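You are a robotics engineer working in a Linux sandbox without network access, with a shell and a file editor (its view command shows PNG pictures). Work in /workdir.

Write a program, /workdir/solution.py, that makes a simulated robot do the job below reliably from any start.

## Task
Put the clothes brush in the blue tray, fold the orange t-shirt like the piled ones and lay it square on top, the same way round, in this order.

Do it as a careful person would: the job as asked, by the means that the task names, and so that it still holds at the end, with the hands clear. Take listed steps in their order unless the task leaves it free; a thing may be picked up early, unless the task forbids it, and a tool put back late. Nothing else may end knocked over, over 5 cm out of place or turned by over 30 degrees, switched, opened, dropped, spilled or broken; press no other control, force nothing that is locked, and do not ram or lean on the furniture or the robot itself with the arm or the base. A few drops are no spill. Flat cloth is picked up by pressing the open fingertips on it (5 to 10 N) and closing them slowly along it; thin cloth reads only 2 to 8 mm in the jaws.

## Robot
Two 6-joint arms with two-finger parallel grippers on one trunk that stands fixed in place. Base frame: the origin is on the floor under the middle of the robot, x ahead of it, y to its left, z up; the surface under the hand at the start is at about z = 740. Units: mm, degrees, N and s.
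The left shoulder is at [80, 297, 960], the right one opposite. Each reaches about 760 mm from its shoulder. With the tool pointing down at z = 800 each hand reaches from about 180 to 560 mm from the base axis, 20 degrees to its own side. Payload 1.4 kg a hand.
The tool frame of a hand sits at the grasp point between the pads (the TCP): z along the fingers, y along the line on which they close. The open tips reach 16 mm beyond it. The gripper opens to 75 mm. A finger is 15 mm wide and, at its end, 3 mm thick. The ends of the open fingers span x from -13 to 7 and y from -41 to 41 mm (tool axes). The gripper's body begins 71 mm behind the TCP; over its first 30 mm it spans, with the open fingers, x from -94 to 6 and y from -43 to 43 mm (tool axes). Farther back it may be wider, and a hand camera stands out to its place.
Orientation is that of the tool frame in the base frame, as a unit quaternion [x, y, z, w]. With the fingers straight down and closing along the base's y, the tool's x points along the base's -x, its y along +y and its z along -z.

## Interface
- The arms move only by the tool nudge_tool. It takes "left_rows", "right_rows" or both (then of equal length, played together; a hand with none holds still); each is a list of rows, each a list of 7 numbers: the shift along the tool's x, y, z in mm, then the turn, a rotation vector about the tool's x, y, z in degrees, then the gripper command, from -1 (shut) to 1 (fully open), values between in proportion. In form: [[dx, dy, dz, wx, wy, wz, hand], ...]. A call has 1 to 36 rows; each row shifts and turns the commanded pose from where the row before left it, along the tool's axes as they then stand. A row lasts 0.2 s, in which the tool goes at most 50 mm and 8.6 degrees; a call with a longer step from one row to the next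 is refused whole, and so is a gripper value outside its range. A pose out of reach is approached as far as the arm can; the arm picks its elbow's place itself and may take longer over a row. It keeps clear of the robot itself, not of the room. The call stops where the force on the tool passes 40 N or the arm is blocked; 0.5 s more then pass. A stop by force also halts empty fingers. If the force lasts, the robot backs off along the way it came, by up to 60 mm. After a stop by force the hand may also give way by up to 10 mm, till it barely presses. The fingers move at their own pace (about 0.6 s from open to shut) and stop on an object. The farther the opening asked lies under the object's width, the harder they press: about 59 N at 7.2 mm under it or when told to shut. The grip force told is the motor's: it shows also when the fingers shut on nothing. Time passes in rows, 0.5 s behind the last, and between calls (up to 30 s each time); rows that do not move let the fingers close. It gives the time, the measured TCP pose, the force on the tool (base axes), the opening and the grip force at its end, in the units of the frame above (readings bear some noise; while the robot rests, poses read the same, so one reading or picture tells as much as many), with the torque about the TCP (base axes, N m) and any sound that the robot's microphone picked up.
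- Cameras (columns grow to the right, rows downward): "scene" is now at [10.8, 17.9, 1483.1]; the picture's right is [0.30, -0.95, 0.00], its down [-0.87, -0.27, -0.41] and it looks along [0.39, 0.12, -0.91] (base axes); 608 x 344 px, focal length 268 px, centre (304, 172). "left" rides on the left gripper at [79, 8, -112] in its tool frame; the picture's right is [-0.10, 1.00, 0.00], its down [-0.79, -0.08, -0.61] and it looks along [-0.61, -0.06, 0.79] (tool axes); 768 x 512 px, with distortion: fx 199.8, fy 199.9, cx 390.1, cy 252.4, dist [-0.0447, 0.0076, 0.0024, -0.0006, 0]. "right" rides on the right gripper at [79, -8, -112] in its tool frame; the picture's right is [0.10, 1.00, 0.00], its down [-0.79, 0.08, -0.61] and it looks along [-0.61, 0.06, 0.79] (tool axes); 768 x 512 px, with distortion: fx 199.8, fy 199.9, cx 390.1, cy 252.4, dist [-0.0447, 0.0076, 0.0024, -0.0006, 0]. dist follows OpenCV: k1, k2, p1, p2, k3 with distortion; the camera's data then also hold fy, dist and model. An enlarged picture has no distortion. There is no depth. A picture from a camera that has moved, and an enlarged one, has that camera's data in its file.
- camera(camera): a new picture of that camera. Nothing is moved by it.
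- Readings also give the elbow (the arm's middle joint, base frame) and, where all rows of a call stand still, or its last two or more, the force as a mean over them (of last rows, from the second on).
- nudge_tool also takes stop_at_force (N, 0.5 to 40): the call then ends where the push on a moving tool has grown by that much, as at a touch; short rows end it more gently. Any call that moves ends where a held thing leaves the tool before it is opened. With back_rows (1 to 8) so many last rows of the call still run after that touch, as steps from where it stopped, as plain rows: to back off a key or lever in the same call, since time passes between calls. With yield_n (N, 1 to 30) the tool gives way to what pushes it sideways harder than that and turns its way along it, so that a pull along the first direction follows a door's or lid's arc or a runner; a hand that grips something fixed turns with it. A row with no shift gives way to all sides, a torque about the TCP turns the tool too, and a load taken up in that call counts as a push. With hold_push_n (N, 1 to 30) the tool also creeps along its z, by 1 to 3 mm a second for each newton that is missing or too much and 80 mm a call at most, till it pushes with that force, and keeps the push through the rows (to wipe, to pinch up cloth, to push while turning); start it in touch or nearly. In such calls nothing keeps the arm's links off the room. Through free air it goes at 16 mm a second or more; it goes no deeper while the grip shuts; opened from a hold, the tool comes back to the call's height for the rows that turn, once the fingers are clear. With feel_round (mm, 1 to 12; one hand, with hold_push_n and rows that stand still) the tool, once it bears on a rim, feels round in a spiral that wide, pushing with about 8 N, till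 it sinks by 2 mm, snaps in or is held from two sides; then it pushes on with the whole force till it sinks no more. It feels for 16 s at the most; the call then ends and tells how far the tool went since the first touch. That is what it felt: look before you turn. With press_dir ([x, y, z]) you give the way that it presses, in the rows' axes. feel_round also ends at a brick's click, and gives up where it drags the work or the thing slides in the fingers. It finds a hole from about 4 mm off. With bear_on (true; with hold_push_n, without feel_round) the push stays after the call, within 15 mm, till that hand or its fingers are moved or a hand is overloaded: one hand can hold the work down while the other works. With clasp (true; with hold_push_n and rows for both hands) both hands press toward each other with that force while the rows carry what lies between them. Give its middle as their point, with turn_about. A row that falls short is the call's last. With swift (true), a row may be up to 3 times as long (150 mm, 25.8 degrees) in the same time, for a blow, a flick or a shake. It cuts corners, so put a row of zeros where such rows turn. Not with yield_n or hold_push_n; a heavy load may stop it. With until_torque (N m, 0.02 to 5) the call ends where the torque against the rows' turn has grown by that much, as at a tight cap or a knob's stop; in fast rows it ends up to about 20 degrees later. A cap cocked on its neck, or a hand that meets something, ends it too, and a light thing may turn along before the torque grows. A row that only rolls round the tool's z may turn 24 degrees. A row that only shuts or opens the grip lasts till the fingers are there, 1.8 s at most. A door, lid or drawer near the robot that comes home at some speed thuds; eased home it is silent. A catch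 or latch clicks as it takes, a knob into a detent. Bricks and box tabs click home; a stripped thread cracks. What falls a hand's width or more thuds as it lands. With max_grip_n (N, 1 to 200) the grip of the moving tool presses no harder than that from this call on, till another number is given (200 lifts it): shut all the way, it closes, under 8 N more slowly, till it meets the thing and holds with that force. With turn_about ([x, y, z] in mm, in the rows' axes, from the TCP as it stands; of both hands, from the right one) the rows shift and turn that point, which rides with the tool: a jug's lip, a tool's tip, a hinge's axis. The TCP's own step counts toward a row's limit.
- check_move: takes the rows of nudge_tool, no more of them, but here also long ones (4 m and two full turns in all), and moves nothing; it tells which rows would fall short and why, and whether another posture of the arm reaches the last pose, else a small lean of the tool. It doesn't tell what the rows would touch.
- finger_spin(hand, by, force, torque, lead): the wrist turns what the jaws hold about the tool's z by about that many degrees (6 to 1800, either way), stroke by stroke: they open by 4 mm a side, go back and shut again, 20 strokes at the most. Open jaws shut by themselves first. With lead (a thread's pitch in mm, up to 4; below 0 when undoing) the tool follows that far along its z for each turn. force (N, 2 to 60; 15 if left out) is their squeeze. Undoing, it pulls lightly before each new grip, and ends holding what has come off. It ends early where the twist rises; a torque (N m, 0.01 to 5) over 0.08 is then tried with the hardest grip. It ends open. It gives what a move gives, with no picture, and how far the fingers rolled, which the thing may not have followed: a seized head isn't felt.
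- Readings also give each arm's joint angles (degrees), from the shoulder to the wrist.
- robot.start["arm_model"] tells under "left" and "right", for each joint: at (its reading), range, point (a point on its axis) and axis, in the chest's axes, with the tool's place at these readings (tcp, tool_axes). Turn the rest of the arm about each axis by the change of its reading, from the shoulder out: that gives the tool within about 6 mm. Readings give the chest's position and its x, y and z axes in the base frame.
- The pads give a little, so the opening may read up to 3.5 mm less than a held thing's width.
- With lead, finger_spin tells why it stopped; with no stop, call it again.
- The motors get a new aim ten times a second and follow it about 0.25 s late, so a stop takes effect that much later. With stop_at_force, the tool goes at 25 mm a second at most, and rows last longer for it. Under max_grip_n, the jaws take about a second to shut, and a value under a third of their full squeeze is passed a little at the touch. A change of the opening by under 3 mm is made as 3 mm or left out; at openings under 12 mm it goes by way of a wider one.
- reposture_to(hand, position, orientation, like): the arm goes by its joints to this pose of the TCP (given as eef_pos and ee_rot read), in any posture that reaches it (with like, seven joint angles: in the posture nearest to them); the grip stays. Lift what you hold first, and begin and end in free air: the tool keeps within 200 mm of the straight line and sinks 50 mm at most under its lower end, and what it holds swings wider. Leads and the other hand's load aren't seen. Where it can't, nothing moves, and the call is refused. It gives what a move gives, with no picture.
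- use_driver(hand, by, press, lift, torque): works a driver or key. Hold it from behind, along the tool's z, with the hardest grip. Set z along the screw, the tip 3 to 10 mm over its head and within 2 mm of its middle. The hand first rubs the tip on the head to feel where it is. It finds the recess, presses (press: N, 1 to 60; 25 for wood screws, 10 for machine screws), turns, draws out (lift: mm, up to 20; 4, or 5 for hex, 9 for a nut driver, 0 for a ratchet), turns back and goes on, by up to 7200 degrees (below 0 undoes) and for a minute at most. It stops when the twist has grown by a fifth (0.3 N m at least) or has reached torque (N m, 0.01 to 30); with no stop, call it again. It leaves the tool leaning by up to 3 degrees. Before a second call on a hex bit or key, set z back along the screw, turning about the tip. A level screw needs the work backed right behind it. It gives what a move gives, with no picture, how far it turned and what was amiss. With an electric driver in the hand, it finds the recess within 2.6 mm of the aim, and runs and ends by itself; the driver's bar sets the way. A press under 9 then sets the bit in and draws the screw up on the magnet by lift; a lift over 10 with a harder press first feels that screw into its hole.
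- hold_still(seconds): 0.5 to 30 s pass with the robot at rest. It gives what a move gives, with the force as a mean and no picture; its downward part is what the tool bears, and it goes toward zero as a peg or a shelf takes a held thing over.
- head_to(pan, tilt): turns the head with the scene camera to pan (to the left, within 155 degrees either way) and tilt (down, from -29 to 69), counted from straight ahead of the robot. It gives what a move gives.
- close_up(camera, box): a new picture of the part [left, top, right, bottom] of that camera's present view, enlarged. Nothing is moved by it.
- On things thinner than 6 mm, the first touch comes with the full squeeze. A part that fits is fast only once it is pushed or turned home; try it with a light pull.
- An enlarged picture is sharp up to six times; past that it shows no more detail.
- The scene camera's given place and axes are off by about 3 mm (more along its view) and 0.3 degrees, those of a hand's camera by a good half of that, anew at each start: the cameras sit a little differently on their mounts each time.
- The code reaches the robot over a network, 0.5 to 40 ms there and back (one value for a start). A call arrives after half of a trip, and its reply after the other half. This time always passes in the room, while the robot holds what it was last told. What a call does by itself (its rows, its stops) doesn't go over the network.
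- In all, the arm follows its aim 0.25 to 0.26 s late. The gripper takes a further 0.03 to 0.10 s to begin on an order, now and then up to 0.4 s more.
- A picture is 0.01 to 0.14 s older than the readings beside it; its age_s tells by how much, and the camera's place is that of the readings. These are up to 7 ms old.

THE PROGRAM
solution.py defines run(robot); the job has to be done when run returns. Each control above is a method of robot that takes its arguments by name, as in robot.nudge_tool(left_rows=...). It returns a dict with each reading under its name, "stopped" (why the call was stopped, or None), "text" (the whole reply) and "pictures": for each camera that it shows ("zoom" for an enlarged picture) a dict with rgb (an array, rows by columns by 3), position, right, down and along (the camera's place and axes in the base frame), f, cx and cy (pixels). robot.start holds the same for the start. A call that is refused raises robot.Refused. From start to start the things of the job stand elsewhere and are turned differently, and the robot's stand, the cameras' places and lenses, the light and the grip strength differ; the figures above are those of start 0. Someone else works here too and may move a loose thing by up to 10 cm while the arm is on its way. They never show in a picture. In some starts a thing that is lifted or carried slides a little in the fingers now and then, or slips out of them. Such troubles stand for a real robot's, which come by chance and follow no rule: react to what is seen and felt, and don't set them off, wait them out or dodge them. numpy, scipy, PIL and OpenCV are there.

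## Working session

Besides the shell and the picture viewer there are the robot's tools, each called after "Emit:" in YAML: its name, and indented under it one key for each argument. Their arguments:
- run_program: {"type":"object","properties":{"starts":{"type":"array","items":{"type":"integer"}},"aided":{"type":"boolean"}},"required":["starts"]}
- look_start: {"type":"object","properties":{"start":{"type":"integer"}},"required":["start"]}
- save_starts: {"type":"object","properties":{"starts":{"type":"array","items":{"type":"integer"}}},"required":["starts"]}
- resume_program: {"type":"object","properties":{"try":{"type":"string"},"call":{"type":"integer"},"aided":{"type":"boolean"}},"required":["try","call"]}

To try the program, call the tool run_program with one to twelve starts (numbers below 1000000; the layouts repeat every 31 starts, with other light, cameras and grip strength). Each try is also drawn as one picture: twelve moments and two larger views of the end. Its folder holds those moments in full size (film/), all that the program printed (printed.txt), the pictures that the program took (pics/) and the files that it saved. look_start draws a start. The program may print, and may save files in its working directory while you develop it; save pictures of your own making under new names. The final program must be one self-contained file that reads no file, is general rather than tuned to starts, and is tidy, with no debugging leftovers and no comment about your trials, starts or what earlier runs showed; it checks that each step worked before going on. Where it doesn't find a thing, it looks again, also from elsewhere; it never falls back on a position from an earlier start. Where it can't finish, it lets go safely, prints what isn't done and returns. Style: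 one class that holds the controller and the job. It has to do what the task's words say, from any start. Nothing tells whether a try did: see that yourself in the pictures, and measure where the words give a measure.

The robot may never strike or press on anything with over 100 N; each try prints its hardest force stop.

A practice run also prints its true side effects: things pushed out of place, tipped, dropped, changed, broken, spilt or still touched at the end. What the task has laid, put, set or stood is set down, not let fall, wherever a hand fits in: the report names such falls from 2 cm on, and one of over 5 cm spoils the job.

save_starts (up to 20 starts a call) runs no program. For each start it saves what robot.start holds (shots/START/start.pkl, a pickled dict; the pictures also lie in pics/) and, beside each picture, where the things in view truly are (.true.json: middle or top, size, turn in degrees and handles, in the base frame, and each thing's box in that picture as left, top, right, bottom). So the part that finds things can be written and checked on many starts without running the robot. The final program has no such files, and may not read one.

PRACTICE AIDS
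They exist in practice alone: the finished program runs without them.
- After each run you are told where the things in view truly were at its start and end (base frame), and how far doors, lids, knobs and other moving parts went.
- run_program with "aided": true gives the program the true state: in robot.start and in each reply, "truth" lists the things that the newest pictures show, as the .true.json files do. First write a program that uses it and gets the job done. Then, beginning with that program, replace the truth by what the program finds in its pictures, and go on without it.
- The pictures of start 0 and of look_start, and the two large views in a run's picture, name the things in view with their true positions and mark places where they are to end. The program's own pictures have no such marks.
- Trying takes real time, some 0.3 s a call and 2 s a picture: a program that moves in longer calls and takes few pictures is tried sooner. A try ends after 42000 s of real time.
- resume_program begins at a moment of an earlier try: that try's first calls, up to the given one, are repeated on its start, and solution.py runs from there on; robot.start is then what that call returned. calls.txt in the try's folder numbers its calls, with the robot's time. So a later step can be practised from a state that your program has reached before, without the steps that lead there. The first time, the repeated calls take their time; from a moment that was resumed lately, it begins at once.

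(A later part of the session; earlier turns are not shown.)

```bash
cd /workdir; sed -n 1,420p dev/job.py
```

```text
"""Puts the clothes brush in the tray, folds the t-shirt and lays it on the pile.

The shirt lies face down. Its sides are folded in and its hem is laid on its collar. The package is then
turned round on the table, picked up by its fold and laid on the pile, which turns it face up.
Lengths are in mm and angles in degrees, save the joints' angles. Places on the shirt are (u, v):
u runs from the middle of the hem to the collar, v to the left of that line.
"""
import re

import cv2
import numpy as np
from scipy.spatial import cKDTree
from scipy.spatial.transform import Rotation

HANDS = ("left", "right")
UP = np.array([0.0, 0.0, 1.0])
TABLE = 740.0
PILE_TOP = TABLE + 41
BRUSH_SIZE, TRAY_SIZE, FOLDED_SIZE = (124, 40), (185, 95), (244, 215)
MAP_X, MAP_Y = (150, 880), (-680, 700)
HIDDEN = 190  # the chest hides the table up to this x
VIEWS = ((0, 60), (-20, 55), (20, 55), (0, 48))

TIP = np.array([-3.0, 0.0, 16.0])
JOINTS = [0, 1, 3, 4, 5, 6]
STIFFNESS = np.array([80.0, 80.0, 80.0, 20.0, 20.0, 20.0])
# Balls that wrap an arm at the joint angles UPRIGHT: link, then x, y, z from the shoulder, then radius.
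UPRIGHT = np.radians([0, 0, 90, 90, 90, 0])
BALLS = np.array([[1, 20, 0, 0, 58], [1, 20, 0, 120, 42], [1, 15, 0, 241, 57], [2, 44, 36, 315, 52],
                  [2, 44, -36, 315, 52], [2, 116, 0, 328, 40], [2, 166, 0, 328, 38], [2, 214, 0, 332, 42],
                  [3, 265, 0, 317, 52], [3, 326, 0, 255, 43], [4, 270, 0, 255, 35], [5, 267, 0, 225, 33],
                  [5, 130, 0, 202, 10], [5, 170, 0, 200, 3], [5, 225, 0, 84, 18], [5, 219, 38, 140, 4],
                  [5, 219, -38, 140, 4], [5, 308, 32, 140, 7], [5, 308, -32, 140, 7]], float)
# The corners of a gripper's body and camera, in its tool frame.
CORNERS = np.array([[6, 43, -71], [6, -43, -71], [-94, 43, -71], [-94, -43, -71],
                    [104, 20, -100], [104, -20, -100], [75, 20, -88], [75, -20, -88]], float)


def unit(v):
    return np.asarray(v, float) / np.linalg.norm(v)


def at_height(p, z):
    return np.array([p[0], p[1], z], float)


def left_of(d):
    return np.array([-d[1], d[0]])


def heading(d):
    return np.degrees(np.arctan2(d[1], d[0]))


def toward(degrees):
    return np.array([np.cos(np.radians(degrees)), np.sin(np.radians(degrees))])


def wrapped(degrees, period=360):
    return (degrees + period / 2) % period - period / 2


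def turn(axis, degrees):
    return Rotation.from_rotvec(unit(axis) * np.radians(degrees)).as_matrix()


def lean(direction, degrees):
    """The rotation that swings downward fingers out in this level direction."""
    return turn([direction[1], -direction[0], 0.0], degrees)


def facing(yaw, tilt=0.0):
    """Fingers down, closing across the heading yaw, and swung out along it by tilt."""
    return lean(toward(yaw), tilt) @ turn(UP, yaw) @ np.diag([-1.0, 1.0, -1.0])


def rotvec(matrix):
    return Rotation.from_matrix(matrix).as_rotvec()


def blend(a, b, share):
    return a @ Rotation.from_rotvec(rotvec(a.T @ b) * share).as_matrix()


def frame(origin, degrees):
    """A frame on the table, as a 3 x 3 matrix."""
    return np.array([[*toward(degrees), 0], [*toward(degrees + 90), 0], [*origin, 1]]).T


def placed(f, points):
    return np.asarray(points, float) @ f[:2, :2].T + f[:2, 2]


def local(f, points):
    return (np.asarray(points, float) - f[:2, 2]) @ f[:2, :2]


def bearing(f):
    return heading(f[:2, 0])


def by_hand(goals):
    return {hand: [g[hand] for g in goals] for hand in goals[0]}


def orange(red, green, blue):
    return (green < 0.62 * red) & (blue < 0.46 * red) & (red > 0.15)


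def brown(red, green, blue):
    return (green > 0.6 * red) & (green < 0.86 * red) & (blue < 0.72 * red) & (red > 0.12) & (red < 0.7)


def bluish(red, green, blue):
    return (blue > 1.45 * red) & (blue > 1.2 * green) & (blue > 0.1)


def outlines(mask, least):
    """The outlines of the patches in a view from above, as points on the table."""
    mask = cv2.morphologyEx(mask.astype(np.uint8), cv2.MORPH_OPEN, np.ones((5, 5), np.uint8))
    found = cv2.findContours(mask, cv2.RETR_EXTERNAL, cv2.CHAIN_APPROX_NONE)[0]
    return [c[:, 0, ::-1] + np.array([MAP_X[0], MAP_Y[0]], float) for c in found if cv2.contourArea(c) > least]


def filled(outline):
    mask = np.zeros((MAP_X[1] - MAP_X[0], MAP_Y[1] - MAP_Y[0]), np.uint8)
    return cv2.fillPoly(mask, [np.round(outline - [MAP_X[0], MAP_Y[0]])[:, ::-1].astype(np.int32)], 1)


def area(outline):
    return cv2.contourArea(outline.astype(np.float32))


def box_of(outline, along=None):
    """The tightest rectangle: its frame, length and width. It runs nearest to along, or else the long way."""
    centre, size, angle = cv2.minAreaRect(outline.astype(np.float32))
    if along is None:
        along = wrapped(angle + 90 * (size[0] < size[1]), 180)
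    f = frame(centre, along + wrapped(angle - along, 90))
    return (f, *np.ptp(local(f, outline), axis=0))


def outermost(outline, direction, inset):
    """The point farthest in this direction that lies at least inset inside the outline."""
    inside = np.argwhere(cv2.distanceTransform(filled(outline), cv2.DIST_L2, 5) >= inset) + [MAP_X[0], MAP_Y[0]]
    return inside[np.argmax(inside @ direction)].astype(float)


def normals(outline):
    along = np.roll(outline, -6, 0) - np.roll(outline, 6, 0)
    return np.c_[-along[:, 1], along[:, 0]] / (np.linalg.norm(along, axis=1)[:, None] + 1e-9)


def register(old, new, motion):
    """Refines the rigid motion that takes the unchanged stretches of the old outline onto the new one."""
    tree, old_normals, new_normals = cKDTree(new), normals(old), normals(new)
    for limit in np.r_[np.linspace(40, 4, 20), [4] * 5]:
        points = placed(motion, old)
        distance, nearest = tree.query(points)
        alike = np.sum(old_normals @ motion[:2, :2].T * new_normals[nearest], 1) > 0.9
        use = (distance < limit) & alike & (points[:, 0] > 195)
        if use.sum() < 30:
            break
        centre, normal = points[use].mean(0), new_normals[nearest[use]]
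        arm = points[use] - centre
        slope = np.c_[normal, (arm[:, 0] * normal[:, 1] - arm[:, 1] * normal[:, 0]) / 200]
        gap = np.sum((new[nearest[use]] - points[use]) * normal, 1)
        step = np.linalg.solve(slope.T @ slope + 2 * np.eye(3), slope.T @ gap)
        motion = frame(centre + step[:2], np.degrees(step[2] / 200)) @ frame(-centre, 0) @ motion
    return motion


class Halt(Exception):
    """The job cannot be finished."""


class Setback(Exception):
    """One attempt at a step has failed."""


class ShirtFolder:
    def __init__(self, robot):
        self.robot, self.state = robot, robot.start
        self.arms = {h: self.read_arm(robot.start["arm_model"][h], robot.start["chest position"]) for h in HANDS}
        self.aim, self.joints, self.astray, self.gap = {}, {}, set(), dict.fromkeys(HANDS, 75.0)
        self.view = self.scene = self.shirt = self.outline = self.front = None
        self.things = {}
        for hand in HANDS:
            self.read_pose(hand)
        self.rest = {h: self.solve({h: (np.array([310.0, side * 560.0, 945.0]), facing(side * 35, 10))}, self.joints)[h]
                     for h, side in zip(HANDS, (1, -1))}

    # ------------------------------------------------------------------ kinematics

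    def read_arm(self, model, chest):
        axes = np.array([unit(model["axis"][j]) for j in JOINTS])
        limits = np.radians(np.array(model["range"])[JOINTS] + [4.0, -4.0])
        limits[2, 0] = np.radians(34.0)
        arm = dict(zero=np.radians(np.array(model["at"])[JOINTS]), limits=limits, axes=axes,
                   cross=np.array([np.cross(np.eye(3), a) for a in axes]),
                   points=np.array(model["point"])[JOINTS] + chest, tcp=np.array(model["tcp"]) + chest,
                   tool=Rotation.from_matrix(np.array(model["tool_axes"]).T).as_matrix())
        rot, shift = (a[0, BALLS[:, 0].astype(int)] for a in self.links(arm, UPRIGHT))
        arm["balls"] = np.einsum("bji,bj->bi", rot, BALLS[:, 1:4] + at_height(arm["points"][0], chest[2]) - shift)
        return arm

    def shoulder(self, hand):
        return self.arms[hand]["points"][0, :2]

    @staticmethod
    def links(arm, q):
        """How each link is turned and shifted against the arm's model, for a batch of joint sets."""
        q = np.atleast_2d(q)
        rots, shifts = [np.tile(np.eye(3), (len(q), 1, 1))], [np.zeros((len(q), 3))]
        for k, point, angle in zip(arm["cross"], arm["points"], (q - arm["zero"]).T[..., None, None]):
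            rots.append(rots[-1] @ (np.eye(3) + np.sin(angle) * k + (1 - np.cos(angle)) * (k @ k)))
            shifts.append(shifts[-1] + (rots[-2] - rots[-1]) @ point)
        return np.stack(rots[1:], 1), np.stack(shifts[1:], 1)

    def forward(self, hand, q):
        """TCP, tool axes and ball centres, for a batch of joint sets."""
        arm, link = self.arms[hand], BALLS[:, 0].astype(int)
        rot, shift = self.links(arm, q)
        return (rot[:, 5] @ arm["tcp"] + shift[:, 5], rot[:, 5] @ arm["tool"],
                np.einsum("nbij,bj->nbi", rot[:, link], arm["balls"]) + shift[:, link])

    def pose(self, hand, q):
        """Fingertip place and tool axes at these joints."""
        tcp, rot, _ = self.forward(hand, q)
        return tcp[0] + rot[0] @ TIP, rot[0]

    def pressing(self, hand, q, force):
        """The joint aim that makes the soft arm press straight down with this force."""
        arm = self.arms[hand]
        rot, shift = self.links(arm, q)
        tcp = rot[:, 5] @ arm["tcp"] + shift[:, 5]
        lever = tcp[:, None] - np.einsum("nlij,lj->nli", rot, arm["points"]) - shift
        rise = np.cross(np.einsum("nlij,lj->nli", rot, arm["axes"]), lever)[..., 2]
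        return q - (force * rise / 1000 / STIFFNESS).reshape(np.shape(q))

    @staticmethod
    def room(shapes):
        """How far the balls are from the other arm's, and from the robot's body."""
        radii = BALLS[:, 4]
        apart = np.linalg.norm(shapes["left"][:, :, None] - shapes["right"][:, None], axis=-1) - radii[:, None] - radii
        gaps = [apart.reshape(len(apart), -1) - 16]
        for centres in shapes.values():
            x, y, z = np.broadcast_to(centres, (len(apart),) + centres.shape[1:])[:, 8:].transpose(2, 0, 1)
            ahead, above = x - 164, z - 861
            chest = np.hypot(np.maximum(ahead, 0), np.maximum(above, 0)) + np.minimum(np.maximum(ahead, above), 0)
            shoulder = np.sqrt((x - 64) ** 2 + (np.abs(y) - 299) ** 2 + np.maximum(z - 1017, 0) ** 2) - 60
            gaps += [chest - radii[8:] - 12, shoulder - radii[8:] - 14]
        return np.concatenate(gaps, 1)

    def ground(self, points):
        """The height of the table under these points, with the pile and the tray on it."""
        height = np.full(points.shape[:-1], TABLE)
        for name, size in (("pile", FOLDED_SIZE), ("tray", TRAY_SIZE)):
            if name in self.things:
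                beyond = (np.abs(local(self.things[name], points[..., :2])) - np.array(size) / 2).max(-1)
                height = np.maximum(height, PILE_TOP - np.maximum(beyond - 15, 0))
        return height

    def solve(self, goals, start, force=0.0, level=False, margin=0.0):
        """Joints that bring each hand's fingertips to its goal, with the tool turned as near to the wish as can be.

        With level, both fingertips stay at one height; with force, the arm also keeps clear while it presses.
        """
        hands = list(goals)
        before = q = np.concatenate([start[h] for h in hands])
        low, high = np.concatenate([self.arms[h]["limits"] for h in hands]).T
        idle = {h: self.forward(h, start[h])[2] for h in HANDS}

        def misfit(batch):
            shapes, pressed = dict(idle), dict(idle)
            terms = [0.3 * (batch - before), 300 * (batch - np.clip(batch, low, high))]
            for i, hand in enumerate(hands):
                joints = batch[:, 6 * i:6 * i + 6]
                tcp, rot, shapes[hand] = self.forward(hand, joints)
                corners = tcp[:, None] + CORNERS @ rot.transpose(0, 2, 1)
                terms += [tcp + rot @ TIP - goals[hand][0], 6.0 * rotvec(rot @ goals[hand][1].T),
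                          np.minimum(corners[..., 2] - self.ground(corners) - 10, 0)]
                if level:
                    terms.append(100.0 * rot[:, 2:, 1])
                if force:
                    pressed[hand] = self.forward(hand, self.pressing(hand, joints, force))[2]
            terms += [np.minimum(self.room(s) - margin, 0) for s in ((shapes, pressed) if force else (shapes,))]
            return np.concatenate(terms, 1)

        probe, damping = np.vstack([np.zeros(len(q)), 1e-5 * np.eye(len(q))]), 1.0
        terms = misfit(q + probe)
        for count in range(60):
            slope = (terms[1:] - terms[0]) / 1e-5
            step = -np.linalg.solve(slope @ slope.T + damping * np.eye(len(q)), slope @ terms[0])
            step *= min(1.0, 0.3 / max(np.abs(step).max(), 1e-9))
            trial = misfit(q + step + probe)
            slack = 40.0 if damping <= 1.0 and count < 25 else 0.0
            if trial[0] @ trial[0] < terms[0] @ terms[0] + slack:
                q, terms, damping = q + step, trial, max(damping / 4, 1.0)
            else:
                damping *= 8
            if np.abs(step).max() < 1e-3:
                break
        return {h: q[6 * i:6 * i + 6] for i, h in enumerate(hands)}

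    def reach(self, goals, **limits):
        """Joints for these goals, sought from a posture in the middle of the joints' ranges."""
        seed = dict(self.rest)
        for hand, (tip, _) in goals.items():
            arm = self.arms[hand]
            swing = heading(tip - arm["points"][0]) - heading(arm["points"][3] - arm["points"][0])
            seed[hand] = np.r_[arm["zero"][0] + np.radians(swing) * arm["axes"][0, 2], np.radians([45, 85, 40, 90, 0])]
        return self.solve(goals, seed, **limits)

    def plan(self, waypoints, start=None, **limits):
        """Joint sets along a list of goals."""
        now, steps = {**self.joints, **(start or {})}, []
        for goals in waypoints:
            steps.append(self.solve(goals, now, **limits))
            now.update(steps[-1])
        return steps

    def transit(self, target, clear=TABLE + 120):
        """Joint sets that lead to the target by a way that keeps the fingers high."""
        shares, ways = np.linspace(0, 1, 41), {}
        for hand, q in target.items():
            tcp, rot, _ = self.forward(hand, self.joints[hand] + shares[:, None] * (q - self.joints[hand]))
            tips = tcp + rot @ TIP
            straight = tips[0] + shares[:, None] * (tips[-1] - tips[0])
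            tips[:, :2] = np.where(straight[:, :1] > tips[:, :1], straight[:, :2], tips[:, :2])
            cones = [tips[i, 2] + np.linalg.norm(tips[:, :2] - tips[i, :2], axis=1) for i in (0, -1)]
            tips[:, 2] = np.maximum(straight[:, 2], np.minimum(clear, np.minimum(*cones)))
            ways[hand] = (tips, rot)
        effort = np.max([np.maximum(np.linalg.norm(np.diff(t, axis=0), axis=1) / 42,
                                    np.linalg.norm(rotvec(r[:-1].transpose(0, 2, 1) @ r[1:]), axis=1) / 0.125)
                         for t, r in ways.values()], axis=0)
        picks = np.nonzero(np.diff(np.floor(np.r_[0, np.cumsum(effort)])))[0] + 1
        waypoints = [{h: (t[i], r[i]) for h, (t, r) in ways.items()} for i in picks if i < 40]
        return self.plan(waypoints, margin=8.0) + [target]

    def tilt_for(self, hand, spot, least=0.0):
        """How far the fingers must swing out for the arm to reach this spot on the table."""
        return float(np.clip((np.linalg.norm(spot - self.shoulder(hand)) - 440) / 5.2, least, 42))

    # ------------------------------------------------------------------ motion

    def read_pose(self, hand):
        self.aim[hand] = (np.array(self.state[hand + "_eef_pos"], float),
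                          Rotation.from_quat(self.state[hand + "_ee_rot"]).as_matrix())
        self.joints[hand] = np.radians(np.array(self.state[hand + "_joint angles"])[JOINTS])

    def rows_for(self, steps, gaps):
        """The rows of nudge_tool for these joint sets and openings, and what is commanded after each row."""
        aim, rows, ends = dict(self.aim), {h: [] for h in steps[0]}, []
        for step, gap in zip(steps, gaps):
            goal = {h: [a[0] for a in self.forward(h, q)[:2]] for h, q in step.items()}
            parts = max(max(np.linalg.norm(p - aim[h][0]) / 49, np.linalg.norm(rotvec(aim[h][1].T @ r)) / 0.148)
                        for h, (p, r) in goal.items())
            for remaining in range(int(parts) + 1, 0, -1):
                for hand, (p, r) in goal.items():
                    p0, r0 = aim[hand]
                    p1, r1 = aim[hand] = (p0 + (p - p0) / remaining, blend(r0, r, 1 / remaining))
                    grip = (self.gap[hand] if gap is None else gap) / 37.5 - 1
                    rows[hand].append(np.r_[r0.T @ (p1 - p0), np.degrees(rotvec(r0.T @ r1)), grip].tolist())
                ends.append((dict(aim), step, gap))
        return rows, ends

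    def play(self, steps, gaps=None):
        """Moves through these joint sets; gaps is the opening, or one for each set."""
        rows, ends = self.rows_for(steps, gaps if isinstance(gaps, list) else [gaps] * len(steps))
        done = 0
        while done < len(ends):
            self.state = self.robot.nudge_tool(**{h + "_rows": r[done:done + 36] for h, r in rows.items()})
            short = re.search(r"out of reach[^\n]*?row (\d+)", self.state["text"])
            done = min(done + (int(short[1]) if short else 36), len(ends))
            aim, step, gap = ends[done - 1]
            self.aim.update(aim)
            self.joints.update(step)
            if gap is not None:
                self.gap.update(dict.fromkeys(rows, gap))
            if short or self.state["stopped"]:
                self.astray.update(rows)
            if self.state["stopped"]:
                for hand in rows:
                    self.read_pose(hand)
                raise Setback(self.state["stopped"])

    def park(self):
        """Takes the hands out of the camera's way, and sets anew the aim of one that fell short of it."""
        away = {h: q for h, q in self.rest.items() if np.abs(q - self.joints[h]).max() > 0.05}
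        if away:
            self.play(self.transit(away), 75.0)
        for hand in sorted(self.astray):
            position, rot = self.aim[hand]
            self.state = self.robot.reposture_to(
                hand=hand, position=position.tolist(), orientation=Rotation.from_matrix(rot).as_quat().tolist(),
                like=np.insert(np.degrees(self.joints[hand]), 2, 0.0).tolist())
        self.astray.clear()

    def raised(self, joints, heights, back=0.0, **limits):
        """Joint sets with the hands at these heights over their place, drawn back along the fingers by a share."""
        now = {h: self.pose(h, q) for h, q in joints.items()}
        return self.plan([{h: (p + d * ((1 - back) * UP - back * r[:, 2]), r) for h, (p, r) in now.items()}
                          for d in heights], joints, **limits)

    def release(self, hands, gap=25.0):
        here = {h: self.joints[h] for h in hands}
        self.play([here] * 3 + self.raised(here, (12, 30, 55, 80, 105), back=0.6), gap)

    def let_go(self):
        """Sets down whatever the hands hold, opens them and lifts them clear."""
        for hand in HANDS:
            if self.gap[hand] < 1 and self.holds(hand):
                tip, rot = self.pose(hand, self.joints[hand])
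                heights = np.arange(tip[2], self.ground(tip[None])[0] + 10, -15.0)
                if len(heights):
                    self.play(self.plan([{hand: (at_height(tip, z), rot)} for z in heights]))
        low = [h for h in HANDS if self.pose(h, self.joints[h])[0][2] < TABLE + 120]
        if low:
            self.release(low, 60.0)
```

```bash
cd /workdir; sed -n 420,868p dev/job.py
```

```text
            self.release(low, 60.0)

    def holds(self, hand):
        return self.state[hand + "_grip_width"] > 0.7

    def pinch(self, goals, gap=30.0, force=7.0, z=TABLE + 1):
        """Presses the open fingertips on the cloth and closes them slowly.

        Gives for each hand its tool axes and the offset by which its own camera has corrected its place.
        """
        down = self.reach({h: (at_height(p, z), r) for h, (p, r) in goals.items()}, level=True, force=force)
        above = self.raised(down, (22, 55), level=True)
        self.play(self.transit(above[1]) + [above[0]], gap)
        self.confirm_unmoved(self.outline, orange)
        offsets = {h: self.sight_error(h, p) for h, (p, _) in goals.items()}
        down = self.solve({h: (at_height(p + offsets[h], z), r) for h, (p, r) in goals.items()},
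                          {**self.joints, **down}, level=True, force=force)
        press = {h: self.pressing(h, q, force) for h, q in down.items()}
        gaps = [gap] * 5 + np.arange(gap - 6, 12, -6).tolist() + [0.0, 0.0]
        self.play(self.raised(down, (20, 10), level=True) + [down] + [press] * (len(gaps) - 3), gaps)
        self.joints.update(down)
        if not all(self.holds(h) for h in goals):
            self.release(goals)
            raise Setback("the pinch missed the cloth")
        return {h: (self.pose(h, q)[1], offsets[h]) for h, q in down.items()}

    def slide(self, spots, motion, detour=0.0, force=4.0):
        """Presses open hands on the cloth at these spots (place, yaw) and takes it along by a rigid motion.

        Cloth turns under a hand more easily while it travels, so the way may bow out to the left by detour.
        """
        start = np.mean([p for p, _ in spots.values()], 0)
        shift, angle = placed(motion, start) - start, bearing(motion)
        tilts = {h: 0.0 if detour else max(self.tilt_for(h, p), self.tilt_for(h, placed(motion, p)))
                 for h, (p, _) in spots.items()}
        waypoints = []
        for s in np.linspace(0, 1, int(max(abs(angle) / 4.5, (np.linalg.norm(shift) + 2 * detour) / 12)) + 3):
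            carrier = frame(start + shift * s + [0, detour * np.sin(np.pi * s)], angle * s)
            waypoints.append({h: (at_height(placed(carrier, p - start), TABLE + 4), facing(yaw + angle * s, tilts[h]))
                              for h, (p, yaw) in spots.items()})
        steps = self.plan(waypoints, self.reach(waypoints[0], level=True, force=force), level=True, force=force)
        above = self.raised(steps[0], (15, 55), level=True)
        presses = [{h: self.pressing(h, q, force) for h, q in step.items()} for step in steps]
        self.play(self.transit(above[1]) + [above[0], steps[0], presses[0]], 75.0)
        self.play(presses + [steps[-1]] + self.raised(steps[-1], (20, 50, 80)))

    # ------------------------------------------------------------------ pictures

    @staticmethod
    def project(picture, points):
        ray = np.asarray(points, float) - picture["position"]
        depth = np.maximum(ray @ picture["along"], 1.0)
        x, y = ray @ picture["right"] / depth, ray @ picture["down"] / depth
        k1, k2, p1, p2, _ = picture.get("dist", np.zeros(5))
        square = x * x + y * y
        radial = 1 + k1 * square + k2 * square ** 2
        return np.stack([picture["cx"] + picture["f"] * (x * radial + 2 * p1 * x * y + p2 * (square + 2 * x * x)),
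                         picture["cy"] + picture["f"] * (y * radial + 2 * p2 * x * y + p1 * (square + 2 * y * y))], -1)

    def photograph(self, view=VIEWS[0]):
        """An enlarged picture of the table, with the head at this pan and tilt."""
        if view != self.view:
            self.view, self.state = view, self.robot.head_to(pan=view[0], tilt=view[1])
            self.scene = self.robot.camera(camera="scene")["pictures"]["scene"]
        pixels = self.project(self.scene, [[x, y, TABLE] for x in (180, 850) for y in (-590, 600)])
        size = self.scene["rgb"].shape[1::-1]
        box = np.r_[np.clip(pixels.min(0), 0, size), np.clip(pixels.max(0), 0, size)]
        return self.robot.close_up(camera="scene", box=box.tolist())["pictures"]["zoom"]

    def from_above(self, picture, z, xs=MAP_X, ys=MAP_Y):
        """The picture as a map of the plane at height z, 1 mm a cell: red, green and blue, with the table as white."""
        def colours(x, y):
            x, y = np.meshgrid(x, y, indexing="ij")
            pixels = self.project(picture, np.stack([x, y, np.full(x.shape, z)], -1)).astype(np.float32) - 0.5
            return cv2.remap(picture["rgb"], pixels[..., 0], pixels[..., 1], cv2.INTER_LINEAR).astype(np.float32)

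        sample = colours(np.arange(200, 800, 5), np.arange(-480, 500, 5)).reshape(-1, 3)
        brightness = sample.min(1)
        white = np.median(sample[brightness >= np.percentile(brightness[brightness > 0], 75)], 0)
        return cv2.GaussianBlur(colours(np.arange(*xs), np.arange(*ys)) / white, (0, 0), 1.0).transpose(2, 0, 1)

    def sight_error(self, hand, spot, window=60, play=24):
        """How far from its mapped place the hand's own camera sees the shirt's outline round this spot."""
        picture, (x, y) = self.robot.camera(camera=hand)["pictures"][hand], np.round(spot).astype(int)
        view = self.from_above(picture, TABLE + 4, (x - window, x + window + 1), (y - window, y + window + 1))
        table = (view.min(0) > 0.35) & (view.min(0) > 0.7 * view.max(0))
        wide = window + play
        mapped = np.zeros((2 * wide + 1,) * 2, np.float32)
        cv2.fillPoly(mapped, [np.round(self.outline - [x - wide, y - wide])[:, ::-1].astype(np.int32)], 2.0)
        mapped = (mapped - 1) * (np.arange(x - wide, x + wide + 1) > HIDDEN + 4).astype(np.float32)[:, None]
        seen = (orange(*view).astype(np.float32) - table) * (np.arange(x - window, x + window + 1) > HIDDEN + 12)[:, None]
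        shifts = np.stack(np.meshgrid(*[np.arange(play, -play - 1, -1.0)] * 2, indexing="ij"), -1)
        score = cv2.matchTemplate(mapped, seen.astype(np.float32), cv2.TM_CCORR) - 0.6 * np.sum(shifts ** 2, -1)
        return shifts[np.unravel_index(np.argmax(score), score.shape)]

    def search(self, name, finder):
        """What the finder makes of a picture of the table, from the first view in which it finds anything."""
        self.park()
        for view in VIEWS:
            found = finder(self.photograph(view))
            if found is not None:
                return found
        raise Halt(f"the {name} cannot be found")

    def find_box(self, picture, colour, size, z):
        """The outline of the patch of this colour, in the right arm's reach, that is most like a box of this size."""
        found = [o for o in outlines(colour(*self.from_above(picture, z)), 0.5 * size[0] * size[1])
                 if np.linalg.norm(o.mean(0) - self.shoulder("right")) < 770]
        misfits = [np.abs(np.array(box_of(o)[1:]) - size - 3).max() for o in found]
        return found[int(np.argmin(misfits))] if found and min(misfits) < 32 else None

    def find_things(self, picture, names):
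        """Notes the frames of these things; gives their outlines, or None if one of them is not seen."""
        kinds = dict(brush=(brown, BRUSH_SIZE, TABLE + 23), tray=(bluish, TRAY_SIZE, TABLE + 14),
                     pile=(orange, FOLDED_SIZE, TABLE + 22))
        found = {name: self.find_box(picture, *kinds[name]) for name in names}
        if any(o is None for o in found.values()):
            return None
        self.things.update({name: box_of(o, 0 if name == "pile" else None)[0] for name, o in found.items()})
        return found

    def confirm_unmoved(self, outline, colour, z=TABLE + 5):
        """Makes sure that the thing with this outline shows nowhere outside it, though a hand may hide some of it."""
        beside = cv2.distanceTransform(1 - filled(outline), cv2.DIST_L2, 3)
        for patch in outlines(colour(*self.from_above(self.photograph(self.view), z)), 150):
            spread = beside[filled(patch) > 0]
            on_pile = colour is orange and self.on_pile(patch.mean(0))
            if not on_pile and spread.min() < 70 and np.sum(spread > 8) > 250:
                raise Setback("it has been moved")

    def on_pile(self, point):
        return np.all(np.abs(local(self.things["pile"], point)) < np.array(FOLDED_SIZE) / 2 + 20)

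    def find_shirt(self, picture):
        found = [o for o in outlines(orange(*self.from_above(picture, TABLE + 5)), 25000) if not self.on_pile(o.mean(0))]
        return max(found, key=area, default=None)

    def follow_shirt(self, motion=np.eye(3)):
        """Looks at the shirt and moves its frame along with the stretches of its outline that have not changed."""
        before, self.outline = self.outline, self.search("t-shirt", self.find_shirt)
        self.shirt = register(before, self.outline, motion) @ self.shirt

    def edge(self, side, low, high):
        """How far the shirt reaches out to this side between two values of u."""
        u, v = local(self.shirt, self.outline).T
        return np.max(side * v[(u > low) & (u < high)], initial=0.0)

    # ------------------------------------------------------------------ the job

    def run(self):
        steps = [("put the brush in the tray", self.stow_brush), ("fold the t-shirt", self.fold_shirt),
                 ("lay the t-shirt on the pile", self.stack_shirt)]
        try:
            while steps:
                steps[0][1]()
                steps.pop(0)
        except (Halt, Setback, self.robot.Refused) as trouble:
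            print("Not done: " + "; ".join(name for name, _ in steps) + f" ({trouble}).")
            try:
                self.let_go()
                self.park()
            except (Setback, self.robot.Refused) as further:
                print(f"The hands could not be parked ({further}).")

    def attempt(self, action, *arguments):
        try:
            action(*arguments)
        except Setback:
            self.let_go()

    def stow_brush(self):
        for _ in range(7):
            seen = self.search("brush, tray or pile", lambda p: self.find_things(p, ("brush", "tray", "pile")))
            ends = local(self.things["tray"], placed(self.things["brush"], [[-55, 0], [55, 0]]))
            if np.all(np.abs(ends) < np.array(TRAY_SIZE) / 2 - [5, 15]):
                return
            self.attempt(self.move_brush, seen)
        raise Halt("the brush does not stay in the tray")

    def hold_over(self, thing, spot, z):
        """The right hand's joints with its fingertips at this spot, closing across the thing."""
        options = []
        for yaw in (bearing(thing), bearing(thing) + 180):
            wish = facing(yaw)
            joints = self.reach({"right": (at_height(spot, z), wish)})
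            tip, rot = self.pose("right", joints["right"])
            misfit = np.linalg.norm(tip - at_height(spot, z)) + np.degrees(np.linalg.norm(rotvec(rot.T @ wish)))
            options.append((misfit + 5 * abs(joints["right"][5]), joints))
        return min(options, key=lambda o: o[0])[1]

    def move_brush(self, seen):
        brush, tray = self.things["brush"], self.things["tray"]
        grasp = self.hold_over(brush, brush[:2, 2], TABLE + 5)
        above = self.raised(grasp, (10, 25, 45, 70, 110))
        self.play(self.transit(above[3]), 75.0)
        self.confirm_unmoved(seen["brush"], brown, TABLE + 23)
        self.play(above[2::-1] + [grasp] * 3)
        self.play([grasp] * 3, 0.0)
        if abs(self.state["right_grip_width"] - BRUSH_SIZE[1]) > 8:
            raise Setback("the brush is not in the jaws")
        outward = unit(tray[:2, 2] - self.shoulder("right"))
        spot = tray[:2, 2] + outward * 0.3 * self.tilt_for("right", tray[:2, 2])
        place = self.hold_over(tray, spot, TABLE + 4)
        over = self.raised(place, (8, 16, 25, 40, 60, 90))
        self.play(above)
        self.play(self.transit(over[-1]))
        for _ in range(3):
            try:
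                self.confirm_unmoved(seen["tray"], bluish, TABLE + 14)
                break
            except Setback:
                self.play(self.transit(self.reach({"right": (np.array([330.0, -420.0, TABLE + 150]), facing(0))})))
                seen = self.find_things(self.photograph(), ["tray"])
                if seen is None:
                    raise
                tray = self.things["tray"]
                place = self.hold_over(tray, tray[:2, 2], TABLE + 4)
                over = self.raised(place, (8, 16, 25, 40, 60, 90))
                self.play(self.transit(over[-1]))
        if not self.holds("right"):
            raise Setback("the brush has slipped out")
        self.play(over[-2::-1] + [place] * 2)
        self.release(["right"], 54.0)

    def fold_shirt(self):
        self.measure_shirt()
        if self.shirt[1, 2] + self.cuff_beyond_reach() > 235 and self.cuff_beyond_reach() > 30:
            self.move_shirt([self.front + 5, self.shirt[1, 2]], {"left": (70, 110), "right": (70, -110)})
            self.measure_cuffs()
        self.fold_side(1)
        if self.cuff_beyond_reach() > 30:
            self.move_shirt(self.shirt[:2, 2] + [0, max(self.cuff_beyond_reach(), 50)], {"left": (370, 20), "right": (100, 20)})
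        self.fold_side(-1)
        self.centre_line()
        hem = np.array([max(245.0, self.front + 5), self.lane(125)])
        for tolerance in (15, 35):
            if np.linalg.norm(self.shirt[:2, 2] - hem) > tolerance or abs(bearing(self.shirt)) > tolerance / 3:
                self.move_shirt(hem, {"left": (360, -15), "right": (100, -15)}, 0.0)
        self.fold_in_half()

    def cuff_beyond_reach(self):
        """How far the shirt would have to move left for the left arm to reach its right cuff with ease."""
        x, y = placed(self.shirt, self.cuffs[-1]) - self.shoulder("left")
        return -y - np.sqrt(max(635 ** 2 - x ** 2, 0))

    def lane(self, half_width):
        """How far to the left the shirt's middle must lie to keep this clear of the pile and the tray."""
        corners = np.array([[1, 1], [1, -1], [-1, 1], [-1, -1]]) / 2
        edge = max(placed(self.things[name], corners * size)[:, 1].max()
                   for name, size in (("pile", FOLDED_SIZE), ("tray", TRAY_SIZE)))
        return max(70.0, edge + half_width)

    def measure_shirt(self):
        """Sets the frame of the flat shirt by its sleeves' tips and its hem."""
        self.outline = self.search("t-shirt", self.find_shirt)
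        left, right = self.outline[np.argmax(self.outline[:, 1])], self.outline[np.argmin(self.outline[:, 1])]
        chest = frame((left + right) / 2, heading(left - right) - 90)
        u, v = local(chest, self.outline).T
        self.shirt = chest @ frame([np.median(u[(u < u.min() + 25) & (v < 0) & (v > -150)]), 0], 0)
        self.front = self.shirt[0, 2] - 42
        self.measure_cuffs()

    def measure_cuffs(self):
        self.cuffs = {side: local(self.shirt, outermost(self.outline, toward(bearing(self.shirt) + side * 70), 13))
                      for side in (1, -1)}

    def move_shirt(self, hem, spots, ahead=None):
        """Slides the shirt, pressed at these places on it, till its hem is at this place."""
        way = hem - self.shirt[:2, 2]
        goal = frame(hem + 8 * unit(way), bearing(self.shirt) if ahead is None else ahead)
        motion = goal @ np.linalg.inv(self.shirt)
        yaws = {"left": -10, "right": 20}
        self.attempt(self.slide, {h: (placed(self.shirt, p), yaws[h]) for h, p in spots.items()}, motion)
        self.follow_shirt(motion)

    HEM_LINE = {1: 114, -1: 120}
    SLEEVE_LINE = {1: 120, -1: 128}

    def fold_side(self, side):
        """Folds one side in with the left hand: first the corner of the hem, then the sleeve."""
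        half = self.edge(side, 20, 60)
        for miss in range(4):
            if self.edge(side, 5, 45) < half - 25:
                break
            inset = 12 + 3 * miss
            corner = placed(self.shirt, [24, side * (self.edge(side, 20, 28) - inset)])
            self.attempt(self.flip, side, corner, [24, side * (2 * self.HEM_LINE[side] - half + inset)], 0, 0, 0.8)
            self.follow_shirt()
        for miss in range(4):
            if self.edge(side, 250, 520) < 160:
                break
            u, v = self.cuffs[side]
            cuff = outermost(self.outline, toward(bearing(self.shirt) + side * 85), 13 + 3 * miss)
            self.attempt(self.flip, side, cuff, [u, 2 * side * self.SLEEVE_LINE[side] - v], 35, -25, 0.65)
            self.follow_shirt()
        if self.edge(side, 0, 520) > 160:
            raise Halt("a side of the t-shirt does not stay folded")

    def flip(self, side, start, goal, yaw_start, yaw_end, rise):
        """Pinches the cloth at start and lays it over, in an arc, at the place goal on the shirt."""
        end, ahead = placed(self.shirt, goal), bearing(self.shirt)
        outward = toward(ahead + side * 90)
        wish = facing(ahead + side * yaw_start, self.tilt_for("left", start, -5))
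        first, offset = self.pinch({"left": (start, wish)})["left"]
        last = lean(outward, 45) @ facing(ahead + side * yaw_end, self.tilt_for("left", end, -5))
        radius = abs((start - end) @ outward) / 2
        arc = [{"left": (at_height(start + offset + (end - start) * (1 - np.cos(np.pi * s)) / 2,
                                   TABLE + 4 + 14 * s + rise * radius * np.sin(np.pi * s)), blend(first, last, s))}
               for s in np.linspace(0, 1, int(radius / 14) + 5)[1:]]
        self.play(self.plan(arc))
        self.release(["left"])

    def centre_line(self):
        """Sets the shirt's frame on the middle of the strip that it has become; gives the strip's length."""
        for _ in range(2):
            spots = np.linspace(25, 430, 10)
            middles = [(self.edge(1, u - 3, u + 3) - self.edge(-1, u - 3, u + 3)) / 2 for u in spots]
            slope, offset = np.polyfit(spots, middles, 1)
            self.shirt = self.shirt @ frame([0, offset], np.degrees(slope))
        u, v = local(self.shirt, self.outline).T
        hem = np.median(u[(u < 60) & (np.abs(v) < 70)])
        self.shirt = self.shirt @ frame([hem, 0], 0)
        return u.max() - hem

    HALF = dict(left=(90, -15), right=(90, 25), lift=245, over=0, du=12, dv=20, pitch=0, bow=15, zend=26)

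    def fold_in_half(self):
        for _ in range(4):
            length = box_of(self.outline, bearing(self.shirt))[1]
            if length < 330:
                return
            self.attempt(self.lay_hem_on_collar)
            self.outline = self.search("t-shirt", self.find_shirt)
        raise Halt("the t-shirt does not fold in half")

    def lay_hem_on_collar(self):
        P = self.HALF
        length, ahead = self.centre_line(), bearing(self.shirt)
        across = {"left": self.edge(1, 10, 30) - P["dv"], "right": P["dv"] - self.edge(-1, 10, 30)}
        u, v = local(self.shirt, self.outline).T
        grips = self.pinch({h: (placed(self.shirt, [u[np.abs(v - a) < 8].min() + P["du"], a]),
                                facing(ahead + P[h][0], P[h][1])) for h, a in across.items()})

        def both(along, height, pitch):
            return {h: (at_height(placed(self.shirt, [along, across[h]]) + offset, TABLE + height),
                        lean(toward(ahead), pitch) @ rot) for h, (rot, offset) in grips.items()}

        lift = P["lift"]
        self.play(self.plan([both(12 + 8 * s, lift * s, 10 * s) for s in np.linspace(0, 1, 17)[1:]]))
        collar = length - self.collar_drag(0.55 * lift)
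        end = collar + P["over"]
        self.play(self.plan([both(u, min(lift, P["zend"] + 0.93 * (end - u) + P["bow"] * np.sin(np.pi * min(1, (end - u) / 240))),
                                  10 + P["pitch"] * (u - 20) / (end - 20)) for u in np.linspace(20, end, 19)[1:]]))
        self.release(HANDS)

    def collar_drag(self, expected):
        """How far lifting the hem has drawn the collar back, judged where the arms hide least of the shoulders."""
        found = outlines(orange(*self.from_above(self.photograph(self.view), TABLE + 5)), 300)
        before, now = local(self.shirt, self.outline), local(self.shirt, np.vstack(found + [np.zeros((1, 2))]))
        tops = [[np.max(p[np.abs(p[:, 1] - v) < 5, 0], initial=0.0) for v in range(-90, 91, 10)] for p in (before, now)]
        seen = np.sort(np.subtract(*tops))[2]
        return seen if abs(seen - expected) < 45 else expected

    def stack_shirt(self):
        self.turn_round()
        self.carry()
        self.park()

    TURN = dict(goal=180, x=365, detour=120, lag=30)

    def measure_package(self):
        """Sets the frame of the folded shirt: its middle, with u running from the straight fold to the collar."""
        box, options = box_of(self.outline)[0], []
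        for quarter in range(4):
            f = box @ frame([0, 0], 90 * quarter)
            u, v = local(f, self.outline).T
            spots = np.linspace(v.min(), v.max(), 21)[2:-2]
            near, far = (np.array([pick(u[np.abs(v - s) < 3]) for s in spots]) for pick in (np.min, np.max))
            line = np.polyfit(spots, near, 1)
            options.append((np.std(near - np.polyval(line, spots)) * 3 - np.std(far), f @ frame([0, 0], -np.degrees(line[0]))))
        f = min(options, key=lambda o: o[0])[1]
        points = local(f, self.outline)
        self.shirt = f @ frame((points.min(0) + points.max(0)) / 2, 0)

    def turn_round(self):
        """Twists the package clockwise under the left hand till its collar points at the robot."""
        P = self.TURN
        goal = np.array([max(P["x"], self.front + 150), self.turning_lane()])
        for _ in range(4):
            self.measure_package()
            missing, centre = wrapped(P["goal"] - bearing(self.shirt) + 90) - 90, self.shirt[:2, 2]
            if abs(missing) < 20 and np.linalg.norm(goal - centre) < 50:
                return
            stroke = np.clip(missing + np.clip(missing, -P["lag"], P["lag"]), -220, 220)
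            yaw = heading((centre + goal) / 2 - self.shoulder("left")) - stroke / 2
            self.attempt(self.slide, {"left": (centre, yaw)}, frame(goal, stroke) @ frame(-centre, 0), P["detour"])
            self.outline = self.search("t-shirt", self.find_shirt)
        raise Halt("the folded t-shirt does not turn round")

    def peek(self):
        pass

    def turning_lane(self):
        return max(40.0, self.things["pile"][1, 2] + FOLDED_SIZE[1] / 2 + 190)

    CARRY = dict(gap=45., inset=12, side=22, start=25, end=15, zend=22, mu=0.4, tl=35, tr=-25, short=22, yl=-90, yr=-90)

    def carry(self):
        P = self.CARRY
        package = self.shirt @ frame([0, 0], 180)
        u, v = local(package, self.outline).T
        length, ahead = np.ptp(u), bearing(package)
        fold = u > u.max() - 60
        across = {"left": v[fold].max() - P["side"], "right": v[fold].min() + P["side"]}
        spots = {h: placed(package, [u[np.abs(v - a) < 8].max() - P["inset"], a]) for h, a in across.items()}
        grips = self.pinch({"left": (spots["left"], facing(ahead + P["yl"], P["tl"])),
                            "right": (spots["right"], facing(ahead + P["yr"], P["tr"]))}, P["gap"], 8.0, TABLE + 5)
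        middle = placed(package, [np.mean([local(package, s)[0] for s in spots.values()]), 0])
        offsets = {h: local(frame(middle, ahead), s) for h, s in spots.items()}

        def both(x, y, z, angle):
            return {h: (at_height(placed(frame([x, y], angle), offsets[h]) + offset, z), turn(UP, angle - ahead) @ rot)
                    for h, (rot, offset) in grips.items()}

        def follow(course, pace=20):
            course = np.array(course, float)
            way = np.r_[0, np.cumsum(np.linalg.norm(np.diff(course, axis=0) * [1, 1, 1, 4], axis=1))]
            marks = np.linspace(0, way[-1], int(way[-1] / pace) + 2)[1:]
            self.play(self.plan([both(*(np.interp(m, way, c) for c in course.T)) for m in marks]))

        pile, hang = self.things["pile"], length - P["short"]
        high, final = PILE_TOP + hang + 25, P["end"] - FOLDED_SIZE[0] / 2
        far = placed(pile, [final + hang + P["start"], 0])
        lifted = (*(middle - 60 * toward(ahead)), high, ahead)
        follow([(*middle, TABLE + 5, ahead), (*(middle - 30 * toward(ahead)), TABLE + 90, ahead), lifted])
        follow([lifted, (*far, high, bearing(pile))])
        self.peek()
        course = [(*far, high, bearing(pile))]
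        for lying in np.linspace(1, hang - 15, 30):
            sag, free = P["mu"] * lying, hang - lying
            run, height = lying + sag * np.arcsinh(free / sag), np.hypot(free, sag) - sag
            along = final + hang - run + P["start"] * (1 - run / hang)
            course.append((*placed(pile, [along, 0]), PILE_TOP + P["zend"] * run / hang + height, bearing(pile)))
        follow(course, 15)
        self.release(HANDS, 35.0)


def run(robot):
    ShirtFolder(robot).run()
```

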